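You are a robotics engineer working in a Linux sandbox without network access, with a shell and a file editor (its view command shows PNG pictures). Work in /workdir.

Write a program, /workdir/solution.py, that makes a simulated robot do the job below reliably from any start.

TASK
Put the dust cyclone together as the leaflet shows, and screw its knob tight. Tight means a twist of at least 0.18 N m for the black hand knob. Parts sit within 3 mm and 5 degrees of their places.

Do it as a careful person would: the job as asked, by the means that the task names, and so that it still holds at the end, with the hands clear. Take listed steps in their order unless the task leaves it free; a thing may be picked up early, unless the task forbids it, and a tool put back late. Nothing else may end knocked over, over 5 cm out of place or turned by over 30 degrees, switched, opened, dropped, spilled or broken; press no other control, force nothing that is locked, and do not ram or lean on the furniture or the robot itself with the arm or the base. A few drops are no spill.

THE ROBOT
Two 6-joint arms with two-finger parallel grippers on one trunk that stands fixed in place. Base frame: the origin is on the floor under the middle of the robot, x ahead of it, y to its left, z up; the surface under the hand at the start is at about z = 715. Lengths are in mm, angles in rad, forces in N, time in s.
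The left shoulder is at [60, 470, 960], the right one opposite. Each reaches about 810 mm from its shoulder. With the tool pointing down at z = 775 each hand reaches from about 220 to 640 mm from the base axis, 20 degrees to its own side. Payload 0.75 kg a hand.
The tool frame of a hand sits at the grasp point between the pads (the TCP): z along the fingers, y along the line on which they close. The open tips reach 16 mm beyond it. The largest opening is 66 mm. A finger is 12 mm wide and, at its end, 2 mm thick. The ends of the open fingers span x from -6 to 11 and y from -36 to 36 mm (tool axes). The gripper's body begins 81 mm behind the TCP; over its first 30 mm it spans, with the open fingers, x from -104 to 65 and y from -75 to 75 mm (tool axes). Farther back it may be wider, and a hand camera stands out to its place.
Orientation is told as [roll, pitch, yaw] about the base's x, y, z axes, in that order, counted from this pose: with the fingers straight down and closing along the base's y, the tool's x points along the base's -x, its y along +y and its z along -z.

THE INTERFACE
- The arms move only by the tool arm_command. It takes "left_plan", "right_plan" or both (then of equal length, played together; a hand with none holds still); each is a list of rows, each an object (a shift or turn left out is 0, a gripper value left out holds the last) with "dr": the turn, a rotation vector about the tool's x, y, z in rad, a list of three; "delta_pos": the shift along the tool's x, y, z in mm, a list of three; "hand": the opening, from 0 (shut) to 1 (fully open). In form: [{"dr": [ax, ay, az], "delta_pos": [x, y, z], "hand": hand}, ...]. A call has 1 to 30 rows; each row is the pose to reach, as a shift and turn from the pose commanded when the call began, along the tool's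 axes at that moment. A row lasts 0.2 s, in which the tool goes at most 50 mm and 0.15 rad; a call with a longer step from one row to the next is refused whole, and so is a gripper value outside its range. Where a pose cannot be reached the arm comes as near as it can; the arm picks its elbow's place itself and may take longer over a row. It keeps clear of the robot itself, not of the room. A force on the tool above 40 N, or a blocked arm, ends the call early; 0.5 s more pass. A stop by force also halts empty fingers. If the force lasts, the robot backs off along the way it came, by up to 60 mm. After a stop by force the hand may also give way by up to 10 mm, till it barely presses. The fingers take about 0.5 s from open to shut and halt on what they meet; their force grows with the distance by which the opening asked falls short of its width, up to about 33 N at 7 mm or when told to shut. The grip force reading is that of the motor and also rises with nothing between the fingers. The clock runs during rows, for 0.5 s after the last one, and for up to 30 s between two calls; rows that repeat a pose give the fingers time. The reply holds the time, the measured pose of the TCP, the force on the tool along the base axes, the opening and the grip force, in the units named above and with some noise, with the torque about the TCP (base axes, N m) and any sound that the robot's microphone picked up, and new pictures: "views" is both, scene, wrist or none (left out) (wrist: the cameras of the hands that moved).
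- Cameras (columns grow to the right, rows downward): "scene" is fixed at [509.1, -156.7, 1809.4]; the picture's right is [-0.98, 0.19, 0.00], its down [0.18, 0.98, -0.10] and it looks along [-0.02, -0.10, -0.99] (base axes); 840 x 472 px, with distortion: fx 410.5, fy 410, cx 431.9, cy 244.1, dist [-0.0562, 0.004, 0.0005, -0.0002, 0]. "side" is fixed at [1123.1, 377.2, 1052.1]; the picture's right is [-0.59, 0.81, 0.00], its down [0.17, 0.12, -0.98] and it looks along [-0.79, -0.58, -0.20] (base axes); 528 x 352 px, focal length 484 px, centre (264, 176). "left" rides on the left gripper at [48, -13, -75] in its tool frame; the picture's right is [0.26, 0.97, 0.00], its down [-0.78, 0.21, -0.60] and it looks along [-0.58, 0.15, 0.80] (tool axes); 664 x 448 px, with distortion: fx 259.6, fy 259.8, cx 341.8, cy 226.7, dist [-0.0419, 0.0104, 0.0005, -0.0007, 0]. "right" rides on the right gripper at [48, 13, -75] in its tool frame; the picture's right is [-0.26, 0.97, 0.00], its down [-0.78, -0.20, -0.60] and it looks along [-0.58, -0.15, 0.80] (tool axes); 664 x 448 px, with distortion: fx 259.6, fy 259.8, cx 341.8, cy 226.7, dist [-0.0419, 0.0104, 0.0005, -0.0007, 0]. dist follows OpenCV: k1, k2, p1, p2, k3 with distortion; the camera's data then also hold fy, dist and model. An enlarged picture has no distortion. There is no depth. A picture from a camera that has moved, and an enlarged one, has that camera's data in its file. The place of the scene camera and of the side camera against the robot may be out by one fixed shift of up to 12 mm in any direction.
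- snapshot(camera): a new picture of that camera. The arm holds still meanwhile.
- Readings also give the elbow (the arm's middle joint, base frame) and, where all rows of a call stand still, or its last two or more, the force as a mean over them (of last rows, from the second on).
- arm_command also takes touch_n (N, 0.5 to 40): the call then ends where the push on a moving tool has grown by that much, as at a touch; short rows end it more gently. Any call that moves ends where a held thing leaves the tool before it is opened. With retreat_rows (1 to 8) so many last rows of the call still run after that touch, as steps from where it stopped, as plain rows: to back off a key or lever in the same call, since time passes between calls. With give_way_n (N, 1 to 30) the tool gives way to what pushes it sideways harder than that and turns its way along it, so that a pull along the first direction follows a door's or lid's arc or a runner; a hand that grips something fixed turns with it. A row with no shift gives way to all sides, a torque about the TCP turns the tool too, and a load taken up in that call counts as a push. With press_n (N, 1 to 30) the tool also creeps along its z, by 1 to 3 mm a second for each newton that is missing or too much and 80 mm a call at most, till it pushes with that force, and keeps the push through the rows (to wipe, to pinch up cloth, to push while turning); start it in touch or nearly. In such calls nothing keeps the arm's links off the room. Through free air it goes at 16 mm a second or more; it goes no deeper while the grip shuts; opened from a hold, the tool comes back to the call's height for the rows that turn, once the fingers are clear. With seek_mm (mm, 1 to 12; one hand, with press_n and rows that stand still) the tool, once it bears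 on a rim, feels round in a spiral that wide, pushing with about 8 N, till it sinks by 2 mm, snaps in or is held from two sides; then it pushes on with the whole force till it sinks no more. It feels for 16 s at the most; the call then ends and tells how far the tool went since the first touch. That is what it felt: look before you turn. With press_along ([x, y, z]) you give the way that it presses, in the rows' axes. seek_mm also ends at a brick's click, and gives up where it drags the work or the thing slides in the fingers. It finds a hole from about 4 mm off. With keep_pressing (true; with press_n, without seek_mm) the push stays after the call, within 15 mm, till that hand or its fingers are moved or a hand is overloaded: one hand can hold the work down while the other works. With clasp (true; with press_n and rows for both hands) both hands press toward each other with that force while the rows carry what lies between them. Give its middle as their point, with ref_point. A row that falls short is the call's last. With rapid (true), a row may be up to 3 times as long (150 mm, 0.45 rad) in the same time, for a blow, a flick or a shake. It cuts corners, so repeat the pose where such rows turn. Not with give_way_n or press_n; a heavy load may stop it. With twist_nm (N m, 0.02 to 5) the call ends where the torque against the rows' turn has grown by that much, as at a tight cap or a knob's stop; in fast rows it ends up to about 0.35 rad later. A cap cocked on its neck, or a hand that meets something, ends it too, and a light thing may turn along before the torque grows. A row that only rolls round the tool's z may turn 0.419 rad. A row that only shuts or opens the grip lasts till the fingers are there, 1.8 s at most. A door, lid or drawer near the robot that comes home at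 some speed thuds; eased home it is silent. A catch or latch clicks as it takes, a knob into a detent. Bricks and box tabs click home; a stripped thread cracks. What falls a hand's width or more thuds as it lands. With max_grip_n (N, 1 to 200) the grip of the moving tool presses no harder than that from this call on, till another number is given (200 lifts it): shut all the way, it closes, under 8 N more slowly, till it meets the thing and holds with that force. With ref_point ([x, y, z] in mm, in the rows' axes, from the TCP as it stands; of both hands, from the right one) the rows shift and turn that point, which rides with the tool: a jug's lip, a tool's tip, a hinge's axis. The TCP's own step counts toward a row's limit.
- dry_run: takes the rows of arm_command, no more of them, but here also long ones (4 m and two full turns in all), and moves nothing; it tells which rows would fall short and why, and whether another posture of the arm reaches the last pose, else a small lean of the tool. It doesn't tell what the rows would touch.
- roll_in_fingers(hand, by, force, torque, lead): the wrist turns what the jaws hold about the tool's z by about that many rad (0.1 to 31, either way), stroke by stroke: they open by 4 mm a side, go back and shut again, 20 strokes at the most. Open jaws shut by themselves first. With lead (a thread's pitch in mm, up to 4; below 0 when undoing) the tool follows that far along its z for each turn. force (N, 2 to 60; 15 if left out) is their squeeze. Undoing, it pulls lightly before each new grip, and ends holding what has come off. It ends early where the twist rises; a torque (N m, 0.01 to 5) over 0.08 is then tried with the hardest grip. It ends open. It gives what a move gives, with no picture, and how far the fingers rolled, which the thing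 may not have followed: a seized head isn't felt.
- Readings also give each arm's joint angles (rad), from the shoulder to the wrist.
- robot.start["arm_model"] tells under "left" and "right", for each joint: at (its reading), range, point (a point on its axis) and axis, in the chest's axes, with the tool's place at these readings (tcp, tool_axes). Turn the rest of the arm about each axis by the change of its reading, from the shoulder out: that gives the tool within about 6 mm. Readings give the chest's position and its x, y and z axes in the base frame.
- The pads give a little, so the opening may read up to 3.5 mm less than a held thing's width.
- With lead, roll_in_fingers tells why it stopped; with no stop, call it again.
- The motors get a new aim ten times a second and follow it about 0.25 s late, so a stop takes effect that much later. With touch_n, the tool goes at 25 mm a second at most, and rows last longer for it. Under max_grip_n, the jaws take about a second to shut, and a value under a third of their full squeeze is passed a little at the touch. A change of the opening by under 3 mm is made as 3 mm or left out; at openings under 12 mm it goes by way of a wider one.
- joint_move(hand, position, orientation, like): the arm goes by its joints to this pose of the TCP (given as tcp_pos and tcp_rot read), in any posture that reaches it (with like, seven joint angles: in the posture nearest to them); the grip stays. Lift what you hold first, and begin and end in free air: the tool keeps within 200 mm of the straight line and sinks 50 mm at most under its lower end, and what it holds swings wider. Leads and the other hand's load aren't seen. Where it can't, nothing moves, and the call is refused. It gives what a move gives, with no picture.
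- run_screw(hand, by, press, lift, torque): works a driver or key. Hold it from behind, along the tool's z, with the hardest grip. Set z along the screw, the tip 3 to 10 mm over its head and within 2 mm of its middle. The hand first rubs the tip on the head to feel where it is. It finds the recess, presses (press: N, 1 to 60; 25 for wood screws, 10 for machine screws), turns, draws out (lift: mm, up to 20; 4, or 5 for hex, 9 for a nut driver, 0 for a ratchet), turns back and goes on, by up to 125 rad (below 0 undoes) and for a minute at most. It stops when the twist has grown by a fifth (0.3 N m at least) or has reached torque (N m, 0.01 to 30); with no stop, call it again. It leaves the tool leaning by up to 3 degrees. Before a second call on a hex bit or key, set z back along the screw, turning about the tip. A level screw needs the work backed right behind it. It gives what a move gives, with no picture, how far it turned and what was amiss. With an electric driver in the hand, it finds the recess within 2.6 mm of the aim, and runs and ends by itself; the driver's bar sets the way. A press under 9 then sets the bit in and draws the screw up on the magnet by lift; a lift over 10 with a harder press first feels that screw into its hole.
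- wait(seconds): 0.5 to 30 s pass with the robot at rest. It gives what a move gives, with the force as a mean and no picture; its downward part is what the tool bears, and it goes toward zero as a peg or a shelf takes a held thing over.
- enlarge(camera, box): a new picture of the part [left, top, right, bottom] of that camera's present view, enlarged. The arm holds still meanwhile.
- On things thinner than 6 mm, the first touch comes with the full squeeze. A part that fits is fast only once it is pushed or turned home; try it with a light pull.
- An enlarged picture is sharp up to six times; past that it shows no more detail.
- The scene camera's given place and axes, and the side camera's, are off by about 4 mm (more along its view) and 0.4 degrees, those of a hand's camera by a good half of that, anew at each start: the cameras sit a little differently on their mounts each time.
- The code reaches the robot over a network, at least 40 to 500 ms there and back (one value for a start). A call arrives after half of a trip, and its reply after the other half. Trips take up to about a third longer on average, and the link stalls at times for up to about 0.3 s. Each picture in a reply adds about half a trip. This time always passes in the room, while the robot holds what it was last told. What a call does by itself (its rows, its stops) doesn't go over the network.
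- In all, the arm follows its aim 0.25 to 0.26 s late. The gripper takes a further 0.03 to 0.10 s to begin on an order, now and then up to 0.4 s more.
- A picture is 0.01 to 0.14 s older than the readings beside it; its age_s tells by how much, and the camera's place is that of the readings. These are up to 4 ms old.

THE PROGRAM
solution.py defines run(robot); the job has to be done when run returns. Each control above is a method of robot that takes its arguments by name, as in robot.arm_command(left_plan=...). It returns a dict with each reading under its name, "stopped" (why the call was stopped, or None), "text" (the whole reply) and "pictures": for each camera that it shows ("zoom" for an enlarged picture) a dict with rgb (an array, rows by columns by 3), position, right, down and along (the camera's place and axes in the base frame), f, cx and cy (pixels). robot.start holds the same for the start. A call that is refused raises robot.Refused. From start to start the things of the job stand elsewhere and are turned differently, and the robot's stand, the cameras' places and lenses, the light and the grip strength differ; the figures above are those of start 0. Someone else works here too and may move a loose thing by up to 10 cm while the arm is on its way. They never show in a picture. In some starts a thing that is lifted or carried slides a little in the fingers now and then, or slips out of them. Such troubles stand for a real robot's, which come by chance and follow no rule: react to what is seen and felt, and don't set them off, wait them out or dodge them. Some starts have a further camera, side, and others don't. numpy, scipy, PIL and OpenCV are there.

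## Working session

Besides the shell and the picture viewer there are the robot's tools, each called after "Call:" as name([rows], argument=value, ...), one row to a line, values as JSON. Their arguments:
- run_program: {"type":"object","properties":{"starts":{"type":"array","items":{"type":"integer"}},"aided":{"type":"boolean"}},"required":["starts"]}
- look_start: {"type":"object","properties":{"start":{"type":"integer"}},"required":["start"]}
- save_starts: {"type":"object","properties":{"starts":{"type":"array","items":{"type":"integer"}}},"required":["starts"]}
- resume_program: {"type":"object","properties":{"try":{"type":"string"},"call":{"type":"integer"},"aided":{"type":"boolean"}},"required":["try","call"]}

Start 0 reads:
clock: 0.0
left_tcp_pos: [316.4, 159.6, 1072.3]
left_tcp_rot: [0.016, 0.014, -0.002]
left_wrist_force: [0.3, 0.4, -0.6]
left_torque: [-0.02, -0.02, 0.01]
left_width: 65.9
left_finger_force: 0.1
left_joint angles: [0.88, 0.164, 0.0, 1.319, 0.0, 1.679, 0.878]
left_elbow: [129.0, 386.9, 1246.0]
right_tcp_pos: [308.1, -173.5, 1058.9]
right_tcp_rot: [-0.014, 0.012, 0.004]
right_wrist_force: [1.0, 0.9, -0.2]
right_torque: [0.0, 0.01, -0.03]
right_width: 65.9
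right_finger_force: 0.1
right_joint angles: [0.873, 0.105, 0.0, 1.445, 0.0, 1.613, 0.869]
right_elbow: [118.2, -401.0, 1252.0]
chest position: [-0.1, 0.0, 960.2]
chest axes: [[1.0, 0.0, 0.0], [0.0, 1.0, 0.0], [0.0, 0.0, 1.0]]
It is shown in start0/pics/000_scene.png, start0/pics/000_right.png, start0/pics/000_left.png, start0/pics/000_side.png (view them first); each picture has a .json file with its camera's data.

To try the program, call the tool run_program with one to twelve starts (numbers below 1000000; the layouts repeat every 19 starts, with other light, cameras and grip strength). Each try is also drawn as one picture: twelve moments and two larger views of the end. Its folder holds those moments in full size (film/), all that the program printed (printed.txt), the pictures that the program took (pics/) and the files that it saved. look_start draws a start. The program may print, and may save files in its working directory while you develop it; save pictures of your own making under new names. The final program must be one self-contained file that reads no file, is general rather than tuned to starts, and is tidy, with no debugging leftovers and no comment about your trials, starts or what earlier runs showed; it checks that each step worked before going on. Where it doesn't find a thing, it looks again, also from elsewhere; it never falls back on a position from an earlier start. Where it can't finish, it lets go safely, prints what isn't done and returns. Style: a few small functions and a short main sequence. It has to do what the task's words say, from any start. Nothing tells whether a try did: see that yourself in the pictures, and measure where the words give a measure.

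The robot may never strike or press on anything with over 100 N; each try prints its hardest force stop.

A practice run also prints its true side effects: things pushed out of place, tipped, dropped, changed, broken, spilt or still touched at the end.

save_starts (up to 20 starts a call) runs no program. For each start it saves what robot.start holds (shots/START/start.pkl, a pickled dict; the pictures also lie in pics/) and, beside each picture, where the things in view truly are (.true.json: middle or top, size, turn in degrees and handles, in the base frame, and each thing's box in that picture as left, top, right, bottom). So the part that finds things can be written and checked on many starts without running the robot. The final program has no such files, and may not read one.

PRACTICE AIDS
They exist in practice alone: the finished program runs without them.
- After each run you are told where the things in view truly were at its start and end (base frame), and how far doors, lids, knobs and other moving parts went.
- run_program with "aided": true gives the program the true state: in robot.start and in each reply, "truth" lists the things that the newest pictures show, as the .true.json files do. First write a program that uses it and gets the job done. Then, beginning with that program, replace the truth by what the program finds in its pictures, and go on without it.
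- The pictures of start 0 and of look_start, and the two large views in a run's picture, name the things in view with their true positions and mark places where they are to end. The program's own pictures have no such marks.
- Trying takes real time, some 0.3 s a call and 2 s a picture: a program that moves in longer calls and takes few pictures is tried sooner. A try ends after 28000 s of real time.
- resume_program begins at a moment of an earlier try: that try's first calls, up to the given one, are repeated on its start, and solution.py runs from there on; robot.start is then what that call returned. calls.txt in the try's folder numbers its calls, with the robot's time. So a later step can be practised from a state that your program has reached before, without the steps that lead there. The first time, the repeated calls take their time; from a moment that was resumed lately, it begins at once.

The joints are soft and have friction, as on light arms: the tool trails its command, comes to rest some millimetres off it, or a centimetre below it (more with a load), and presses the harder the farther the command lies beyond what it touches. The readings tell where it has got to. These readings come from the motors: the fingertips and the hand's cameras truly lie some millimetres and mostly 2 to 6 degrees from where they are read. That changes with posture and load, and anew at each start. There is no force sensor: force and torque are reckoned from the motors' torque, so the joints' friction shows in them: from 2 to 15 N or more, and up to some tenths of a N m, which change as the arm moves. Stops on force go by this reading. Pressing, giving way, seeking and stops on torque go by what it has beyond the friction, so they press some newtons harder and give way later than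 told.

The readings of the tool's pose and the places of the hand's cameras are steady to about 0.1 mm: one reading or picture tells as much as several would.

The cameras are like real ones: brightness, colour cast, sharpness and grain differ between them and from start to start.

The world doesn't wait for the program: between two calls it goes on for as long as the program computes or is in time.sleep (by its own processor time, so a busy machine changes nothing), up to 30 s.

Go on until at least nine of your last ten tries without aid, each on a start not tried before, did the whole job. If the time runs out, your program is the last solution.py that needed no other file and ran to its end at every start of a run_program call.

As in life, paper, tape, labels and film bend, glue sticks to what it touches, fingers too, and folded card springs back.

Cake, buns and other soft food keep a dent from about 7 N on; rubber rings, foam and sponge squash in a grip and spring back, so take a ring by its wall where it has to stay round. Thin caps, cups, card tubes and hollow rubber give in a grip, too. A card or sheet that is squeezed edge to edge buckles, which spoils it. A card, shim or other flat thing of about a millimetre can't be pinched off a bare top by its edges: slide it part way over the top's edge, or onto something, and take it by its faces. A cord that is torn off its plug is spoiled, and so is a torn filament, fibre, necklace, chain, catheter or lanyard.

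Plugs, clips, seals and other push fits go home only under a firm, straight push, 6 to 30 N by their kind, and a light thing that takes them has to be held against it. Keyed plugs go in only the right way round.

```bash
cd /workdir; ls -laR . | head -50; cat start0/pics/*.json; nproc; free -g; python3 -V
```

```text
.:
total 16
drwxr-xr-x  4 agent agent 4096 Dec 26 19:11 .
drwxr-xr-x 22 root  root  4096 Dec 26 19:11 ..
drwxr-xr-x  2 agent agent 4096 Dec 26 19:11 pics
drwxr-xr-x  3 agent agent 4096 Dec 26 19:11 start0

./pics:
total 8
drwxr-xr-x 2 agent agent 4096 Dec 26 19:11 .
drwxr-xr-x 4 agent agent 4096 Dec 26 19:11 ..

./start0:
total 12
drwxr-xr-x 3 agent agent 4096 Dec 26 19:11 .
drwxr-xr-x 4 agent agent 4096 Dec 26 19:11 ..
drwxr-xr-x 2 agent agent 4096 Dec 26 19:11 pics

./start0/pics:
total 1744
drwxr-xr-x 2 agent agent   4096 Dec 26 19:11 .
drwxr-xr-x 3 agent agent   4096 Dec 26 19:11 ..
-rw-r--r-- 1 agent agent    274 Jan  1  1970 000_left.json
-rw-r--r-- 1 agent agent 432112 Jan  1  1970 000_left.png
-rw-r--r-- 1 agent agent    277 Jan  1  1970 000_right.json
-rw-r--r-- 1 agent agent 434601 Jan  1  1970 000_right.png
-rw-r--r-- 1 agent agent    272 Jan  1  1970 000_scene.json
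-rw-r--r-- 1 agent agent 616056 Jan  1  1970 000_scene.png
-rw-r--r-- 1 agent agent    196 Jan  1  1970 000_side.json
-rw-r--r-- 1 agent agent 268998 Jan  1  1970 000_side.png
{"position": [269.0, 145.7, 1147.5], "right": [-0.2547, 0.9668, 0.0199], "down": [0.7831, 0.1941, 0.5908], "along": [0.5674, 0.166, -0.8066], "f": 259.6, "cx": 341.8, "cy": 226.7, "fy": 259.8, "dist": [-0.0419, 0.0104, 0.0005, -0.0007, 0], "model": "radial", "age_s": 0.026}{"position": [260.8, -160.3, 1134.1], "right": [0.2513, 0.9678, -0.0161], "down": [0.7835, -0.1936, 0.5905], "along": [0.5684, -0.161, -0.8069], "f": 259.6, "cx": 341.8, "cy": 226.7, "fy": 259.8, "dist": [-0.0419, 0.0104, 0.0005, -0.0007, 0], "model": "radial", "age_s": 0.014}{"position": [509.1, -156.7, 1809.4], "right": [-0.9826, 0.186, 0.0], "down": [0.185, 0.9774, -0.1022], "along": [-0.019, -0.1004, -0.9948], "f": 410.5, "cx": 431.9, "cy": 244.1, "fy": 410.0, "dist": [-0.0562, 0.004, 0.0005, -0.0002, 0], "model": "radial", "age_s": 0.089}{"position": [1123.1, 377.2, 1052.1], "right": [-0.588, 0.8088, 0.0], "down": [0.1657, 0.1204, -0.9788], "along": [-0.7917, -0.5756, -0.2048], "f": 483.6, "cx": 264.0, "cy": 176.0, "age_s": 0.087}2
               total        used        free      shared  buff/cache   available
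Mem:               3           0           3           0           0           3
Swap:              0           0           0
Python 3.13.15
```

View /workdir/start0/pics/000_scene.png

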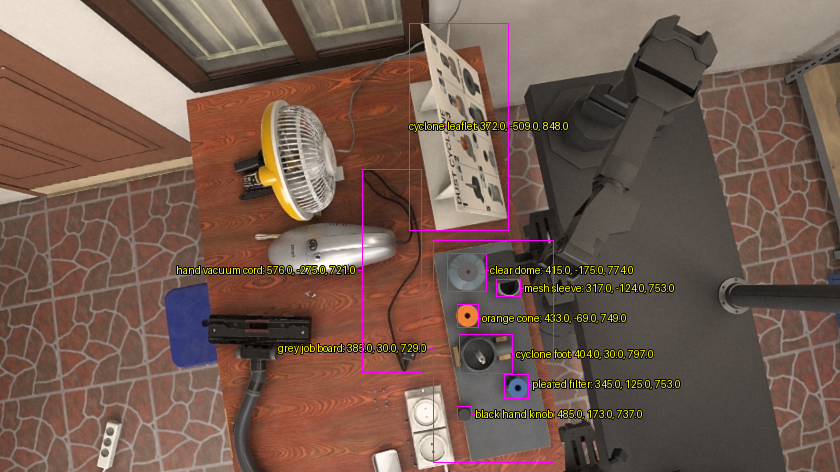

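View /workdir/start0/pics/000_right.png

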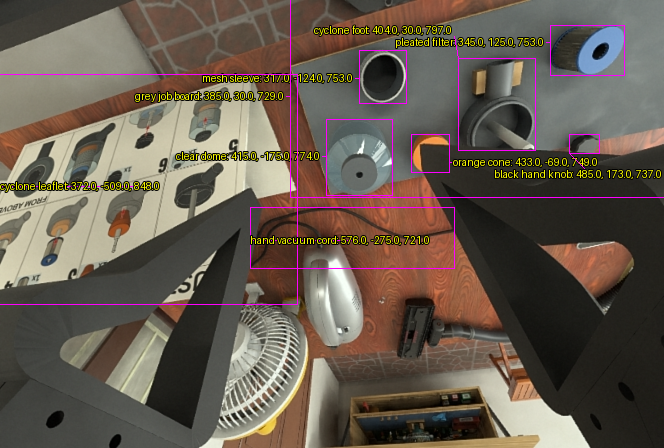

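View /workdir/start0/pics/000_left.png

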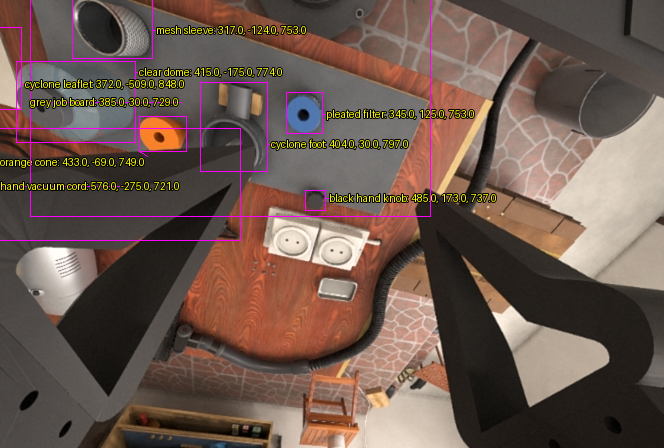

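View /workdir/start0/pics/000_side.png

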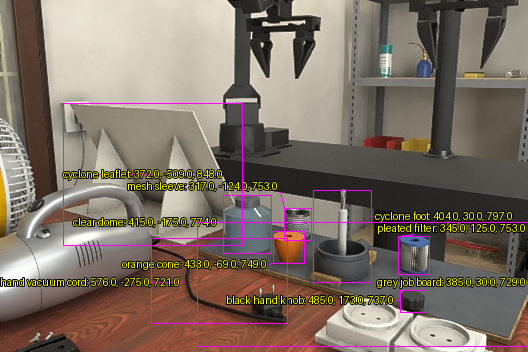

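Call:
save_starts(starts=[0,1,2,3,4,5,6,7,8,9,10,11,12,13,14,15,16,17,18])

```text
shots/0: start.pkl, pics/000_scene.true.json, pics/000_right.true.json, pics/000_left.true.json, pics/000_side.true.json
shots/1: start.pkl, pics/000_scene.true.json, pics/000_right.true.json, pics/000_left.true.json, pics/000_side.true.json
shots/2: start.pkl, pics/000_scene.true.json, pics/000_right.true.json, pics/000_left.true.json, pics/000_side.true.json
shots/3: start.pkl, pics/000_scene.true.json, pics/000_right.true.json, pics/000_left.true.json, pics/000_side.true.json
shots/4: start.pkl, pics/000_scene.true.json, pics/000_right.true.json, pics/000_left.true.json, pics/000_side.true.json
shots/5: start.pkl, pics/000_scene.true.json, pics/000_right.true.json, pics/000_left.true.json, pics/000_side.true.json
shots/6: start.pkl, pics/000_scene.true.json, pics/000_right.true.json, pics/000_left.true.json, pics/000_side.true.json
shots/7: start.pkl, pics/000_scene.true.json, pics/000_right.true.json, pics/000_left.true.json, pics/000_side.true.json
shots/8: start.pkl, pics/000_scene.true.json, pics/000_right.true.json, pics/000_left.true.json, pics/000_side.true.json
shots/9: start.pkl, pics/000_scene.true.json, pics/000_right.true.json, pics/000_left.true.json, pics/000_side.true.json
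shots/10: start.pkl, pics/000_scene.true.json, pics/000_right.true.json, pics/000_left.true.json, pics/000_side.true.json
shots/11: start.pkl, pics/000_scene.true.json, pics/000_right.true.json, pics/000_left.true.json, pics/000_side.true.json
shots/12: start.pkl, pics/000_scene.true.json, pics/000_right.true.json, pics/000_left.true.json, pics/000_side.true.json
shots/13: start.pkl, pics/000_scene.true.json, pics/000_right.true.json, pics/000_left.true.json, pics/000_side.true.json
shots/14: start.pkl, pics/000_scene.true.json, pics/000_right.true.json, pics/000_left.true.json, pics/000_side.true.json
shots/15: start.pkl, pics/000_scene.true.json, pics/000_right.true.json, pics/000_left.true.json, pics/000_side.true.json
shots/16: start.pkl, pics/000_scene.true.json, pics/000_right.true.json, pics/000_left.true.json, pics/000_side.true.json
shots/17: start.pkl, pics/000_scene.true.json, pics/000_right.true.json, pics/000_left.true.json, pics/000_side.true.json
shots/18: start.pkl, pics/000_scene.true.json, pics/000_right.true.json, pics/000_left.true.json, pics/000_side.true.json
```

```bash
cd /workdir; ls -R shots | head -40; cat shots/0/pics/*scene.true.json; pip list 2>/dev/null
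```

```text
shots:
0
1
10
11
12
13
14
15
16
17
18
2
3
4
5
6
7
8
9

shots/0:
pics
start.pkl

shots/0/pics:
000_left.json
000_left.png
000_left.true.json
000_right.json
000_right.png
000_right.true.json
000_scene.json
000_scene.png
000_scene.true.json
000_side.json
000_side.png
000_side.true.json

shots/1:
{"time_s": 0.0, "things": [{"name": "orange cone", "centre": [433.0, -69.0, 749.0], "size": [54.0, 54.0, 44.0], "yaw": 72.0, "tilt": 0, "foot_top_z": [727.0, 771.0], "box": [457, 304, 478, 327]}, {"name": "pleated filter", "centre": [345.0, 125.0, 753.0], "size": [47.0, 47.0, 52.0], "yaw": -142.0, "tilt": 0, "foot_top_z": [727.0, 779.0], "box": [504, 374, 528, 398]}, {"name": "mesh sleeve", "centre": [317.0, -124.0, 753.0], "size": [55.0, 55.0, 52.0], "yaw": 132.0, "tilt": 0, "foot_top_z": [727.0, 779.0], "box": [496, 279, 520, 296]}, {"name": "clear dome", "centre": [415.0, -175.0, 774.0], "size": [93.0, 93.0, 94.0], "yaw": -90.0, "tilt": 0, "foot_top_z": [727.0, 821.0], "box": [447, 253, 486, 291]}, {"name": "black hand knob", "centre": [485.0, 173.0, 737.0], "size": [34.0, 34.0, 21.0], "yaw": 76.0, "tilt": 0, "foot_top_z": [727.0, 748.0], "box": [457, 406, 471, 421]}, {"name": "cyclone foot", "centre": [404.0, 30.0, 797.0], "size": [92.0, 131.0, 140.0], "yaw": -90.0, "tilt": 0, "foot_top_z": [727.0, 867.0], "box": [459, 334, 512, 373]}, {"name": "grey job board", "centre": [385.0, 30.0, 729.0], "size": [540.0, 210.0, 28.0], "yaw": -90.0, "tilt": 0, "foot_top_z": [715.0, 743.0], "box": [433, 240, 553, 462]}, {"name": "cyclone leaflet", "centre": [372.0, -509.0, 848.0], "size": [420.0, 193.0, 265.0], "yaw": -90.0, "tilt": 0, "foot_top_z": [715.0, 980.0], "box": [409, 23, 508, 230]}, {"name": "hand vacuum cord", "centre": [576.0, -275.0, 721.0], "corners": [[612.0, 43.0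, 725.0], [610.0, -490.0, 718.0], [630.0, -495.0, 718.0], [617.0, 44.0, 725.0]], "top_z": 757.0, "box": [362, 169, 421, 372]}]}
```

```bash
cd /workdir; python3 -c "
import json,pickle
for s in range(19):
    d=pickle.load(open(f'shots/{s}/start.pkl','rb'))
    t={}
    for c in d['pictures']:
        for x in json.load(open(f'shots/{s}/pics/000_{c}.true.json'))['things']: t[x['name']]=x
    print('---',s,list(d['pictures']), d['left_tcp_pos'], d['right_tcp_pos'], d['chest position'] if 'chest position' in d else None, d['pictures']['scene']['position'], d['pictures']['scene']['rgb'].shape)
    for k,x in t.items(): print('   ',k,x.get('centre'),x.get('size'),x.get('yaw'),x.get('tilt'))
d=pickle.load(open(f'shots/0/start.pkl','rb'))
for k,v in d.items():
    if k!='pictures': print(k,':',v)
print({k:v for k,v in d['pictures']['left'].items() if k!='rgb'})
import scipy,cv2,numpy; print(scipy.__version__,cv2.__version__,numpy.__version__)
"; python3 -c "import torch" ; python3 -c "import sklearn"; python3 -c "import matplotlib"; which gcc g++ cc
```

```text
--- 0 ['scene', 'right', 'left', 'side'] [316.4, 159.6, 1072.3] [308.1, -173.5, 1058.9] [-0.1, 0.0, 960.2] [ 509.1 -156.7 1809.4] (472, 840, 3)
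    orange cone [433.0, -69.0, 749.0] [54.0, 54.0, 44.0] 72.0 0
    pleated filter [345.0, 125.0, 753.0] [47.0, 47.0, 52.0] -142.0 0
    mesh sleeve [317.0, -124.0, 753.0] [55.0, 55.0, 52.0] 132.0 0
    clear dome [415.0, -175.0, 774.0] [93.0, 93.0, 94.0] -90.0 0
    black hand knob [485.0, 173.0, 737.0] [34.0, 34.0, 21.0] 76.0 0
    cyclone foot [404.0, 30.0, 797.0] [92.0, 131.0, 140.0] -90.0 0
    grey job board [385.0, 30.0, 729.0] [540.0, 210.0, 28.0] -90.0 0
    cyclone leaflet [372.0, -509.0, 848.0] [420.0, 193.0, 265.0] -90.0 0
    hand vacuum cord [576.0, -275.0, 721.0] None None None
--- 1 ['scene', 'right', 'left', 'side'] [396.7, 270.8, 1042.4] [347.5, -53.2, 1026.7] [0.0, -0.0, 960.0] [ 282.7 -325.2 1840.4] (472, 840, 3)
    orange cone [406.0, 209.0, 749.0] [54.0, 54.0, 44.0] -123.0 0
    pleated filter [308.0, 223.0, 753.0] [47.0, 47.0, 52.0] -71.0 0
    mesh sleeve [345.0, -80.0, 753.0] [55.0, 55.0, 52.0] -90.0 0
    clear dome [339.0, -182.0, 774.0] [93.0, 93.0, 94.0] 110.0 0
    black hand knob [489.0, 196.0, 737.0] [34.0, 34.0, 21.0] 155.0 0
    cyclone foot [404.0, 30.0, 797.0] [92.0, 131.0, 140.0] -90.0 0
    grey job board [385.0, 30.0, 729.0] [540.0, 210.0, 28.0] -90.0 0
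    black hand vacuum plug [595.0, 0.0, 734.0] [36.0, 38.0, 39.0] -25.0 180
    hand vacuum cord [576.0, -275.0, 721.0] None None None
    steel parts dish [700.0, 275.0, 723.0] [85.0, 65.0, 16.0] 94.0 0
--- 2 ['scene', 'right', 'left', 'side'] [315.8, 158.9, 1038.4] [328.1, -129.8, 1016.2] [-0.0, 0.0, 960.2] [ 686.1 -446.2 1827.2] (472, 840, 3)
    orange cone [397.0, 164.0, 749.0] [54.0, 54.0, 44.0] -156.0 0
    pleated filter [478.0, 213.0, 753.0] [47.0, 47.0, 52.0] -97.0 0
    mesh sleeve [313.0, -250.0, 753.0] [55.0, 55.0, 52.0] 154.0 0
    clear dome [419.0, -202.0, 774.0] [93.0, 93.0, 94.0] 100.0 0
    black hand knob [436.0, 72.0, 737.0] [34.0, 34.0, 21.0] 14.0 0
    cyclone foot [404.0, -20.0, 797.0] [92.0, 131.0, 140.0] -90.0 0
    grey job board [385.0, -20.0, 729.0] [540.0, 210.0, 28.0] -90.0 0
    black hand vacuum plug [595.0, -50.0, 734.0] [36.0, 38.0, 39.0] -25.0 180
    hand vacuum cord [576.0, -325.0, 721.0] None None None
--- 3 ['scene', 'right', 'left', 'side'] [348.5, 54.3, 1021.0] [437.9, -401.0, 1045.5] [-0.0, 0.1, 960.0] [ 752.3 -383.6 1806.5] (472, 840, 3)
    orange cone [406.0, 91.0, 749.0] [54.0, 54.0, 44.0] -7.0 0
    pleated filter [329.0, 164.0, 753.0] [47.0, 47.0, 52.0] 50.0 0
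    mesh sleeve [267.0, -281.0, 753.0] [55.0, 55.0, 52.0] 131.0 0
    clear dome [383.0, -288.0, 774.0] [93.0, 93.0, 94.0] 28.0 0
    black hand knob [405.0, -184.0, 737.0] [34.0, 34.0, 21.0] -109.0 0
    cyclone foot [354.0, -70.0, 797.0] [92.0, 131.0, 140.0] -90.0 0
    grey job board [335.0, -70.0, 729.0] [540.0, 210.0, 28.0] -90.0 0
    hand vacuum switch [711.0, -400.0, 864.0] None None None
    cyclone leaflet [338.0, -596.0, 848.0] [420.0, 193.0, 265.0] -89.0 0
    hand vacuum cord [526.0, -375.0, 721.0] None None None
    silver hand vacuum [634.0, -393.0, 797.0] [125.0, 164.0, 215.0] 85.0 90
    dust cup release button [712.0, -374.0, 826.0] None None None
    yellow desk fan [698.0, -602.0, 862.0] [280.0, 295.0, 132.0] 89.0 90
    fan rotor [714.0, -602.0, 870.0] None None None
    black hand vacuum plug [545.0, -100.0, 734.0] [36.0, 38.0, 39.0] -25.0 180
    grit crumb [627.0, 25.0, 718.0] [8.0, 8.0, 5.0] 71.0 0
--- 4 ['scene', 'right', 'left', 'side'] [349.4, 48.9, 978.0] [367.2, -284.5, 1081.1] [0.0, -0.1, 959.9] [-125.2  -36.  1497.5] (472, 840, 3)
    orange cone [320.0, 13.0, 749.0] [54.0, 54.0, 44.0] 103.0 0
    pleated filter [477.0, 121.0, 753.0] [47.0, 47.0, 52.0] -40.0 0
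    mesh sleeve [333.0, -217.0, 753.0] [55.0, 55.0, 52.0] 71.0 0
    clear dome [368.0, -337.0, 774.0] [93.0, 93.0, 94.0] -174.0 0
    black hand knob [437.0, 24.0, 737.0] [34.0, 34.0, 21.0] -105.0 0
    cyclone foot [404.0, -120.0, 797.0] [92.0, 131.0, 140.0] -90.0 0
    grey job board [385.0, -120.0, 729.0] [540.0, 210.0, 28.0] -90.0 0
    grit crumb by the sockets [636.0, 44.0, 717.0] [11.0, 8.0, 3.0] 55.0 0
    black hand vacuum plug [595.0, -150.0, 734.0] [36.0, 38.0, 39.0] -25.0 180
    hand vacuum cord [576.0, -425.0, 721.0] None None None
    steel parts dish [700.0, 125.0, 723.0] [85.0, 65.0, 16.0] 94.0 0
--- 5 ['scene', 'right', 'left', 'side'] [346.9, 234.0, 1064.1] [342.5, -83.0, 982.4] [-0.0, -0.0, 959.9] [-134.9  -22.2 1480.2] (472, 840, 3)
    orange cone [339.0, 130.0, 749.0] [54.0, 54.0, 44.0] -110.0 0
    pleated filter [236.0, 283.0, 753.0] [47.0, 47.0, 52.0] 49.0 0
    mesh sleeve [245.0, -80.0, 753.0] [55.0, 55.0, 52.0] -90.0 0
    clear dome [315.0, -175.0, 774.0] [93.0, 93.0, 94.0] -90.0 0
    black hand knob [312.0, 296.0, 737.0] [34.0, 34.0, 21.0] -3.0 0
    cyclone foot [304.0, 30.0, 797.0] [92.0, 131.0, 140.0] -90.0 0
    grey job board [285.0, 30.0, 729.0] [540.0, 210.0, 28.0] -90.0 0
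    black hand vacuum plug [495.0, 0.0, 734.0] [36.0, 38.0, 39.0] -25.0 180
    hand vacuum cord [476.0, -275.0, 721.0] None None None
    silver hand vacuum [584.0, -293.0, 797.0] [125.0, 164.0, 215.0] 85.0 90
    hand vacuum switch [661.0, -300.0, 864.0] None None None
    dust cup release button [662.0, -274.0, 826.0] None None None
    steel parts dish [600.0, 275.0, 723.0] [85.0, 65.0, 16.0] 94.0 0
--- 6 ['scene', 'right', 'left', 'side'] [318.2, 154.2, 1018.3] [346.1, -62.9, 1001.7] [-0.0, 0.2, 960.1] [ 891.6  -69.  1810.9] (472, 840, 3)
    orange cone [385.0, 285.0, 749.0] [54.0, 54.0, 44.0] -94.0 0
    pleated filter [528.0, 179.0, 753.0] [47.0, 47.0, 52.0] 6.0 0
    mesh sleeve [482.0, -78.0, 753.0] [55.0, 55.0, 52.0] 110.0 0
    clear dome [465.0, -175.0, 774.0] [93.0, 93.0, 94.0] -90.0 0
    black hand knob [347.0, 131.0, 737.0] [34.0, 34.0, 21.0] 8.0 0
    cyclone foot [454.0, 30.0, 797.0] [92.0, 131.0, 140.0] -90.0 0
    grey job board [435.0, 30.0, 729.0] [540.0, 210.0, 28.0] -90.0 0
    black hand vacuum plug [645.0, 0.0, 734.0] [36.0, 38.0, 39.0] -25.0 180
--- 7 ['scene', 'right', 'left', 'side'] [344.5, 237.3, 1072.6] [348.7, -45.0, 987.0] [0.1, 0.1, 960.1] [ 794.2 -144.2 1781.8] (472, 840, 3)
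    orange cone [307.0, 172.0, 749.0] [54.0, 54.0, 44.0] -109.0 0
    pleated filter [319.0, 258.0, 753.0] [47.0, 47.0, 52.0] 178.0 0
    mesh sleeve [261.0, -158.0, 753.0] [55.0, 55.0, 52.0] -162.0 0
    clear dome [407.0, -99.0, 774.0] [93.0, 93.0, 94.0] 172.0 0
    black hand knob [411.0, 172.0, 737.0] [34.0, 34.0, 21.0] 158.0 0
    cyclone foot [354.0, 30.0, 797.0] [92.0, 131.0, 140.0] -90.0 0
    grey job board [335.0, 30.0, 729.0] [540.0, 210.0, 28.0] -90.0 0
    black hand vacuum plug [545.0, 0.0, 734.0] [36.0, 38.0, 39.0] -25.0 180
    hand vacuum cord [526.0, -275.0, 721.0] None None None
    grit crumb [651.0, 82.0, 717.0] [10.0, 8.0, 4.0] 18.0 0
    grit crumb by the sockets [589.0, 223.0, 718.0] [10.0, 8.0, 5.0] 22.0 0
    silver hand vacuum [634.0, -293.0, 797.0] [125.0, 164.0, 215.0] 85.0 90
--- 8 ['scene', 'right', 'left', 'side'] [277.4, 83.4, 1074.6] [350.3, -228.1, 1040.5] [0.0, 0.1, 960.0] [ 783.9 -433.4 2173.2] (472, 840, 3)
    orange cone [274.0, 93.0, 749.0] [54.0, 54.0, 44.0] 38.0 0
    pleated filter [398.0, -6.0, 753.0] [47.0, 47.0, 52.0] -76.0 0
    mesh sleeve [400.0, -229.0, 753.0] [55.0, 55.0, 52.0] 77.0 0
    clear dome [315.0, -342.0, 774.0] [93.0, 93.0, 94.0] -99.0 0
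    black hand knob [429.0, 133.0, 737.0] [34.0, 34.0, 21.0] 167.0 0
    cyclone foot [354.0, -120.0, 797.0] [92.0, 131.0, 140.0] -90.0 0
    grey job board [335.0, -120.0, 729.0] [540.0, 210.0, 28.0] -90.0 0
    black hand vacuum plug [545.0, -150.0, 734.0] [36.0, 38.0, 39.0] -25.0 180
    hand vacuum cord [526.0, -425.0, 721.0] None None None
--- 9 ['scene', 'right', 'left', 'side'] [358.0, 217.3, 1067.2] [323.3, -142.2, 995.9] [0.1, -0.1, 960.0] [ 305.  -391.7 1859.6] (472, 840, 3)
    orange cone [493.0, 276.0, 737.0] [54.0, 54.0, 44.0] 127.0 73
    pleated filter [409.0, 101.0, 753.0] [47.0, 47.0, 52.0] -160.0 0
    mesh sleeve [369.0, -189.0, 753.0] [55.0, 55.0, 52.0] -115.0 0
    clear dome [490.0, -147.0, 774.0] [93.0, 93.0, 94.0] 12.0 0
    black hand knob [536.0, 223.0, 737.0] [34.0, 34.0, 21.0] 8.0 0
    cyclone foot [454.0, -20.0, 797.0] [92.0, 131.0, 140.0] -90.0 0
    grey job board [435.0, -20.0, 729.0] [540.0, 210.0, 28.0] -90.0 0
    black hand vacuum plug [645.0, -50.0, 734.0] [36.0, 38.0, 39.0] -25.0 180
    hand vacuum cord [626.0, -325.0, 721.0] None None None
    cyclone leaflet [436.0, -537.0, 848.0] [420.0, 193.0, 265.0] -93.0 0
--- 10 ['scene', 'right', 'left', 'side'] [282.2, 62.4, 1067.3] [420.2, -281.9, 1025.5] [0.0, 0.1, 960.0] [ 524.9 -133.  1841.2] (472, 840, 3)
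    orange cone [482.0, 106.0, 749.0] [54.0, 54.0, 44.0] 20.0 0
    pleated filter [356.0, 99.0, 753.0] [47.0, 47.0, 52.0] -122.0 0
    mesh sleeve [330.0, -275.0, 753.0] [55.0, 55.0, 52.0] 129.0 0
    clear dome [450.0, -278.0, 774.0] [93.0, 93.0, 94.0] -178.0 0
    black hand knob [480.0, -27.0, 737.0] [34.0, 34.0, 21.0] -16.0 0
    cyclone foot [404.0, -120.0, 797.0] [92.0, 131.0, 140.0] -90.0 0
    grey job board [385.0, -120.0, 729.0] [540.0, 210.0, 28.0] -90.0 0
    black hand vacuum plug [595.0, -150.0, 734.0] [36.0, 38.0, 39.0] -25.0 180
    hand vacuum cord [576.0, -425.0, 721.0] None None None
    silver hand vacuum [684.0, -443.0, 797.0] [125.0, 164.0, 215.0] 85.0 90
    hand vacuum switch [761.0, -450.0, 864.0] None None None
    cyclone leaflet [407.0, -628.0, 848.0] [420.0, 193.0, 265.0] -91.0 0
    dust cup release button [762.0, -424.0, 826.0] None None None
--- 11 ['scene', 'right', 'left', 'side'] [310.3, 170.3, 1058.5] [325.1, -136.7, 1040.3] [-0.0, -0.0, 960.1] [ 716.  -497.7 1819.5] (472, 840, 3)
    orange cone [505.0, 83.0, 744.0] [54.0, 54.0, 44.0] 15.0 25
    pleated filter [395.0, 233.0, 753.0] [47.0, 47.0, 52.0] 135.0 0
    mesh sleeve [345.0, -197.0, 753.0] [55.0, 55.0, 52.0] -127.0 0
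    clear dome [461.0, -136.0, 774.0] [93.0, 93.0, 94.0] -93.0 0
    black hand knob [471.0, 164.0, 737.0] [34.0, 34.0, 21.0] 17.0 0
    cyclone foot [404.0, -20.0, 797.0] [92.0, 131.0, 140.0] -90.0 0
    grey job board [385.0, -20.0, 729.0] [540.0, 210.0, 28.0] -90.0 0
    black hand vacuum plug [595.0, -50.0, 734.0] [36.0, 38.0, 39.0] -25.0 180
    hand vacuum cord [576.0, -325.0, 721.0] None None None
--- 12 ['scene', 'right', 'left', 'side'] [311.1, 170.3, 1051.1] [384.6, -158.9, 977.9] [-0.2, -0.0, 960.2] [ 613.7  -97.4 1789.3] (472, 840, 3)
    orange cone [335.0, 72.0, 749.0] [54.0, 54.0, 44.0] -117.0 0
    pleated filter [425.0, 111.0, 753.0] [47.0, 47.0, 52.0] -56.0 0
    mesh sleeve [441.0, 28.0, 753.0] [55.0, 55.0, 52.0] 16.0 0
    clear dome [453.0, -221.0, 774.0] [93.0, 93.0, 94.0] -10.0 0
    black hand knob [323.0, 185.0, 737.0] [34.0, 34.0, 21.0] 76.0 0
    cyclone foot [404.0, -70.0, 797.0] [92.0, 131.0, 140.0] -90.0 0
    grey job board [385.0, -70.0, 729.0] [540.0, 210.0, 28.0] -90.0 0
    black hand vacuum plug [595.0, -100.0, 734.0] [36.0, 38.0, 39.0] -25.0 180
    hand vacuum cord [576.0, -375.0, 721.0] None None None
    silver hand vacuum [684.0, -393.0, 797.0] [125.0, 164.0, 215.0] 85.0 90
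--- 13 ['scene', 'right', 'left', 'side'] [326.2, 136.1, 999.1] [313.7, -162.7, 1067.6] [-0.1, -0.1, 960.0] [ 703.8 -397.2 1878.7] (472, 840, 3)
    orange cone [336.0, 244.0, 737.0] [54.0, 54.0, 44.0] 176.0 73
    pleated filter [428.0, 124.0, 753.0] [47.0, 47.0, 52.0] 40.0 0
    mesh sleeve [372.0, -170.0, 753.0] [55.0, 55.0, 52.0] 67.0 0
    clear dome [350.0, -286.0, 774.0] [93.0, 93.0, 94.0] 143.0 0
    black hand knob [418.0, 19.0, 737.0] [34.0, 34.0, 21.0] -95.0 0
    cyclone foot [354.0, -70.0, 797.0] [92.0, 131.0, 140.0] -90.0 0
    grey job board [335.0, -70.0, 729.0] [540.0, 210.0, 28.0] -90.0 0
    black hand vacuum plug [545.0, -100.0, 734.0] [36.0, 38.0, 39.0] -25.0 180
    steel parts dish [650.0, 175.0, 723.0] [85.0, 65.0, 16.0] 94.0 0
--- 14 ['scene', 'right', 'left', 'side'] [330.0, 125.8, 995.2] [330.6, -123.3, 1014.0] [0.0, -0.0, 960.1] [ 809.6 -365.9 1830.4] (472, 840, 3)
    orange cone [368.0, 148.0, 749.0] [54.0, 54.0, 44.0] -78.0 0
    pleated filter [507.0, 122.0, 748.0] [47.0, 47.0, 52.0] 138.0 25
    mesh sleeve [323.0, -214.0, 753.0] [55.0, 55.0, 52.0] -166.0 0
    clear dome [427.0, -293.0, 774.0] [93.0, 93.0, 94.0] 14.0 0
    black hand knob [401.0, 218.0, 725.0] [34.0, 34.0, 21.0] -134.0 0
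    cyclone foot [404.0, -70.0, 797.0] [92.0, 131.0, 140.0] -90.0 0
    grey job board [385.0, -70.0, 729.0] [540.0, 210.0, 28.0] -90.0 0
    black hand vacuum plug [595.0, -100.0, 734.0] [36.0, 38.0, 39.0] -25.0 180
--- 15 ['scene', 'right', 'left', 'side'] [332.2, 120.4, 982.8] [357.8, -214.4, 982.0] [0.1, -0.0, 960.0] [ 670.  -365.5 1832.9] (472, 840, 3)
    orange cone [281.0, 68.0, 749.0] [54.0, 54.0, 44.0] -155.0 0
    pleated filter [301.0, 182.0, 753.0] [47.0, 47.0, 52.0] 158.0 0
    mesh sleeve [363.0, -178.0, 753.0] [55.0, 55.0, 52.0] -98.0 0
    clear dome [289.0, -288.0, 774.0] [93.0, 93.0, 94.0] -174.0 0
    black hand knob [366.0, 69.0, 737.0] [34.0, 34.0, 21.0] -143.0 0
    cyclone foot [304.0, -70.0, 797.0] [92.0, 131.0, 140.0] -90.0 0
    grey job board [285.0, -70.0, 729.0] [540.0, 210.0, 28.0] -90.0 0
    black hand vacuum plug [495.0, -100.0, 734.0] [36.0, 38.0, 39.0] -25.0 180
    hand vacuum cord [476.0, -375.0, 721.0] None None None
    grit crumb by the sockets [532.0, 185.0, 718.0] [10.0, 8.0, 6.0] -58.0 0
    silver hand vacuum [584.0, -393.0, 797.0] [125.0, 164.0, 215.0] 85.0 90
    hand vacuum switch [661.0, -400.0, 864.0] None None None
    dust cup release button [662.0, -374.0, 826.0] None None None
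    steel parts dish [600.0, 175.0, 723.0] [85.0, 65.0, 16.0] 94.0 0
    grit crumb [576.0, 11.0, 718.0] [10.0, 9.0, 6.0] -130.0 0
--- 16 ['scene', 'right', 'left', 'side'] [341.8, 87.4, 1010.6] [353.0, -224.1, 1009.2] [-0.1, 0.0, 960.0] [ 684.5 -357.9 1813.3] (472, 840, 3)
    orange cone [498.0, 42.0, 749.0] [54.0, 54.0, 44.0] -21.0 0
    pleated filter [420.0, 126.0, 753.0] [47.0, 47.0, 52.0] 144.0 0
    mesh sleeve [369.0, -290.0, 753.0] [55.0, 55.0, 52.0] 28.0 0
    clear dome [498.0, -251.0, 774.0] [93.0, 93.0, 94.0] 104.0 0
    black hand knob [559.0, 155.0, 732.0] [34.0, 34.0, 21.0] -90.0 90
    cyclone foot [454.0, -70.0, 797.0] [92.0, 131.0, 140.0] -90.0 0
    grey job board [435.0, -70.0, 729.0] [540.0, 210.0, 28.0] -90.0 0
    cyclone leaflet [438.0, -570.0, 848.0] [420.0, 193.0, 265.0] -91.0 0
    black hand vacuum plug [645.0, -100.0, 734.0] [36.0, 38.0, 39.0] -25.0 180
    hand vacuum cord [626.0, -375.0, 721.0] None None None
--- 17 ['scene', 'right', 'left', 'side'] [329.8, 127.5, 1001.1] [334.8, -110.2, 1001.8] [0.2, -0.0, 959.8] [ 443.7 -186.5 1835.3] (472, 840, 3)
    orange cone [410.0, 70.0, 749.0] [54.0, 54.0, 44.0] 94.0 0
    pleated filter [335.0, 213.0, 753.0] [47.0, 47.0, 52.0] 10.0 0
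    mesh sleeve [395.0, -120.0, 753.0] [55.0, 55.0, 52.0] 4.0 0
    clear dome [365.0, -225.0, 774.0] [93.0, 93.0, 94.0] -90.0 0
    black hand knob [384.0, 135.0, 737.0] [34.0, 34.0, 21.0] -119.0 0
    cyclone foot [354.0, -20.0, 797.0] [92.0, 131.0, 140.0] -90.0 0
    grey job board [335.0, -20.0, 729.0] [540.0, 210.0, 28.0] -90.0 0
    black hand vacuum plug [545.0, -50.0, 734.0] [36.0, 38.0, 39.0] -25.0 180
    hand vacuum cord [526.0, -325.0, 721.0] None None None
    grit crumb [626.0, 61.0, 718.0] [10.0, 9.0, 6.0] -130.0 0
    steel parts dish [650.0, 225.0, 723.0] [85.0, 65.0, 16.0] 94.0 0
--- 18 ['scene', 'right', 'left', 'side'] [298.8, 190.4, 1081.8] [348.0, -50.9, 1017.5] [-0.1, 0.2, 959.9] [ 662.9  172.  1774.8] (472, 840, 3)
    orange cone [350.0, 145.0, 749.0] [54.0, 54.0, 44.0] -90.0 0
    pleated filter [432.0, 288.0, 753.0] [47.0, 47.0, 52.0] 69.0 0
    mesh sleeve [326.0, 229.0, 753.0] [55.0, 55.0, 52.0] -37.0 0
    clear dome [433.0, -139.0, 774.0] [93.0, 93.0, 94.0] -175.0 0
    black hand knob [503.0, 98.0, 728.0] [34.0, 34.0, 21.0] -172.0 13
    cyclone foot [404.0, 30.0, 797.0] [92.0, 131.0, 140.0] -90.0 0
    grey job board [385.0, 30.0, 729.0] [540.0, 210.0, 28.0] -90.0 0
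    black hand vacuum plug [595.0, 0.0, 734.0] [36.0, 38.0, 39.0] -25.0 180
    hand vacuum cord [576.0, -275.0, 721.0] None None None
stopped : None
text : clock: 0.0
left_tcp_pos: [316.4, 159.6, 1072.3]
left_tcp_rot: [0.016, 0.014, -0.002]
left_wrist_force: [0.3, 0.4, -0.6]
left_torque: [-0.02, -0.02, 0.01]
left_width: 65.9
left_finger_force: 0.1
left_joint angles: [0.88, 0.164, 0.0, 1.319, 0.0, 1.679, 0.878]
left_elbow: [129.0, 386.9, 1246.0]
right_tcp_pos: [308.1, -173.5, 1058.9]
right_tcp_rot: [-0.014, 0.012, 0.004]
right_wrist_force: [1.0, 0.9, -0.2]
right_torque: [0.0, 0.01, -0.03]
right_width: 65.9
right_finger_force: 0.1
right_joint angles: [0.873, 0.105, 0.0, 1.445, 0.0, 1.613, 0.869]
right_elbow: [118.2, -401.0, 1252.0]
chest position: [-0.1, 0.0, 960.2]
chest axes: [[1.0, 0.0, 0.0], [0.0, 1.0, 0.0], [0.0, 0.0, 1.0]]
clock : 0.0
left_tcp_pos : [316.4, 159.6, 1072.3]
left_tcp_rot : [0.016, 0.014, -0.002]
left_wrist_force : [0.3, 0.4, -0.6]
left_torque : [-0.02, -0.02, 0.01]
left_width : 65.9
left_finger_force : 0.1
left_joint angles : [0.88, 0.164, 0.0, 1.319, 0.0, 1.679, 0.878]
left_elbow : [129.0, 386.9, 1246.0]
right_tcp_pos : [308.1, -173.5, 1058.9]
right_tcp_rot : [-0.014, 0.012, 0.004]
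right_wrist_force : [1.0, 0.9, -0.2]
right_torque : [0.0, 0.01, -0.03]
right_width : 65.9
right_finger_force : 0.1
right_joint angles : [0.873, 0.105, 0.0, 1.445, 0.0, 1.613, 0.869]
right_elbow : [118.2, -401.0, 1252.0]
chest position : [-0.1, 0.0, 960.2]
chest axes : [[1.0, 0.0, 0.0], [0.0, 1.0, 0.0], [0.0, 0.0, 1.0]]
arm_model : {'left': {'at': [0.88017, 0.16493, 0.0, 1.31982, 0.00052, 1.67848, 0.8779], 'range': [[-3.05433, 3.05433], [-1.81514, 1.22173], [0.0, 0.0], [0.03491, 3.10669], [-3.05433, 3.05433], [-1.8326, 2.19911], [-3.05433, 3.05433]], 'point': [[60.0, 470.0, -48.1], [60.0, 470.0, 0.0], [60.0, 470.0, 0.0], [128.8, 386.8, 286.2], [255.7, 233.2, 303.4], [319.2, 156.4, 312.0], [317.7, 158.1, 207.2]], 'axis': [[0.0, 0.0, -1.0], [0.7708, 0.6371, 0.0], [0.0, 0.0, 0.0], [0.7708, 0.6371, 0.0], [-0.6347, 0.768, -0.086], [0.7708, 0.637, -0.0005], [0.0141, -0.0163, 0.9998]], 'slides': [False, False, False, False, False, False, False], 'tcp': [316.5, 159.6, 112.3], 'tool_axes': [[-0.9999, 0.0014, 0.0133], [0.0017, 0.9999, 0.0162], [-0.0133, 0.0163, -0.9998]]}, 'right': {'at': [0.87354, 0.10489, 0.0, 1.44443, 0.00087, 1.61216, 0.86848], 'range': [[-3.05433, 3.05433], [-1.81514, 1.22173], [0.0, 0.0], [0.03491, 3.10669], [-3.05433, 3.05433], [-1.8326, 2.19911], [-3.05433, 3.05433]], 'point': [[60.0, -470.0, -48.0], [60.0, -470.0, 0.0], [60.0, -470.0, 0.0], [118.2, -400.5, 292.1], [246.6, -247.2, 296.4], [310.8, -170.6, 298.5], [309.4, -172.2, 193.8]], 'axis': [[0.0, 0.0, 1.0], [-0.7666, 0.6421, 0.0], [0.0, 0.0, 0.0], [-0.7666, 0.6421, 0.0], [0.642, 0.7664, 0.0214], [-0.7666, 0.6421, 0.0008], [-0.0134, -0.0148, -0.9998]], 'slides': [False, False, False, False, False, False, False], 'tcp': [308.2, -173.6, 98.8], 'tool_axes': [[-0.9999, -0.0041, 0.0127], [-0.0043, 0.9999, -0.0147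], [-0.0126, -0.0148, -0.9998]]}}
{'position': array([ 269. ,  145.7, 1147.5]), 'right': array([-0.2547,  0.9668,  0.0199]), 'down': array([0.7831, 0.1941, 0.5908]), 'along': array([ 0.5674,  0.166 , -0.8066]), 'f': 259.6, 'cx': 341.8, 'cy': 226.7, 'fy': 259.8, 'dist': array([-0.0419,  0.0104,  0.0005, -0.0007,  0.    ]), 'model': 'radial', 'age_s': 0.026}
1.16.1 4.12.0 2.3.5Traceback (most recent call last):
  File "<string>", line 1, in <module>
    import torch
ModuleNotFoundError: No module named 'torch'
Traceback (most recent call last):
  File "<string>", line 1, in <module>
    import sklearn
ModuleNotFoundError: No module named 'sklearn'
Traceback (most recent call last):
  File "<string>", line 1, in <module>
    import matplotlib
ModuleNotFoundError: No module named 'matplotlib'
which: no gcc in (/usr/local/sbin:/usr/local/bin:/usr/sbin:/usr/bin:/sbin:/bin)
which: no g++ in (/usr/local/sbin:/usr/local/bin:/usr/sbin:/usr/bin:/sbin:/bin)
which: no cc in (/usr/local/sbin:/usr/local/bin:/usr/sbin:/usr/bin:/sbin:/bin)
```

```bash
cd /workdir; mkdir -p tmp; cat > tmp/mont.py <<'E'
import pickle,cv2,numpy as np,sys
def mont(ims,cols,scale=1.0):
    ims=[cv2.resize(i,None,fx=scale,fy=scale,interpolation=cv2.INTER_AREA if scale<1 else cv2.INTER_CUBIC) for i in ims]
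    h=max(i.shape[0] for i in ims); w=max(i.shape[1] for i in ims)
    rows=(len(ims)+cols-1)//cols
    out=np.zeros((rows*h,cols*w,3),np.uint8)
    for k,i in enumerate(ims):
        out[(k//cols)*h:(k//cols)*h+i.shape[0],(k%cols)*w:(k%cols)*w+i.shape[1]]=i
    return out
if __name__=='__main__':
    for cam in ['scene','side']:
        ims=[]
        for s in range(19):
            d=pickle.load(open(f'shots/{s}/start.pkl','rb'))
            im=d['pictures'][cam]['rgb'][...,::-1].copy()
            cv2.putText(im,str(s),(10,40),0,1.3,(0,255,255),3)
            ims.append(im)
        cv2.imwrite(f'tmp/all_{cam}.png',mont(ims,4,0.58 if cam=='scene' else 0.9))
E
python3 tmp/mont.py
```

```text
(no output)
```

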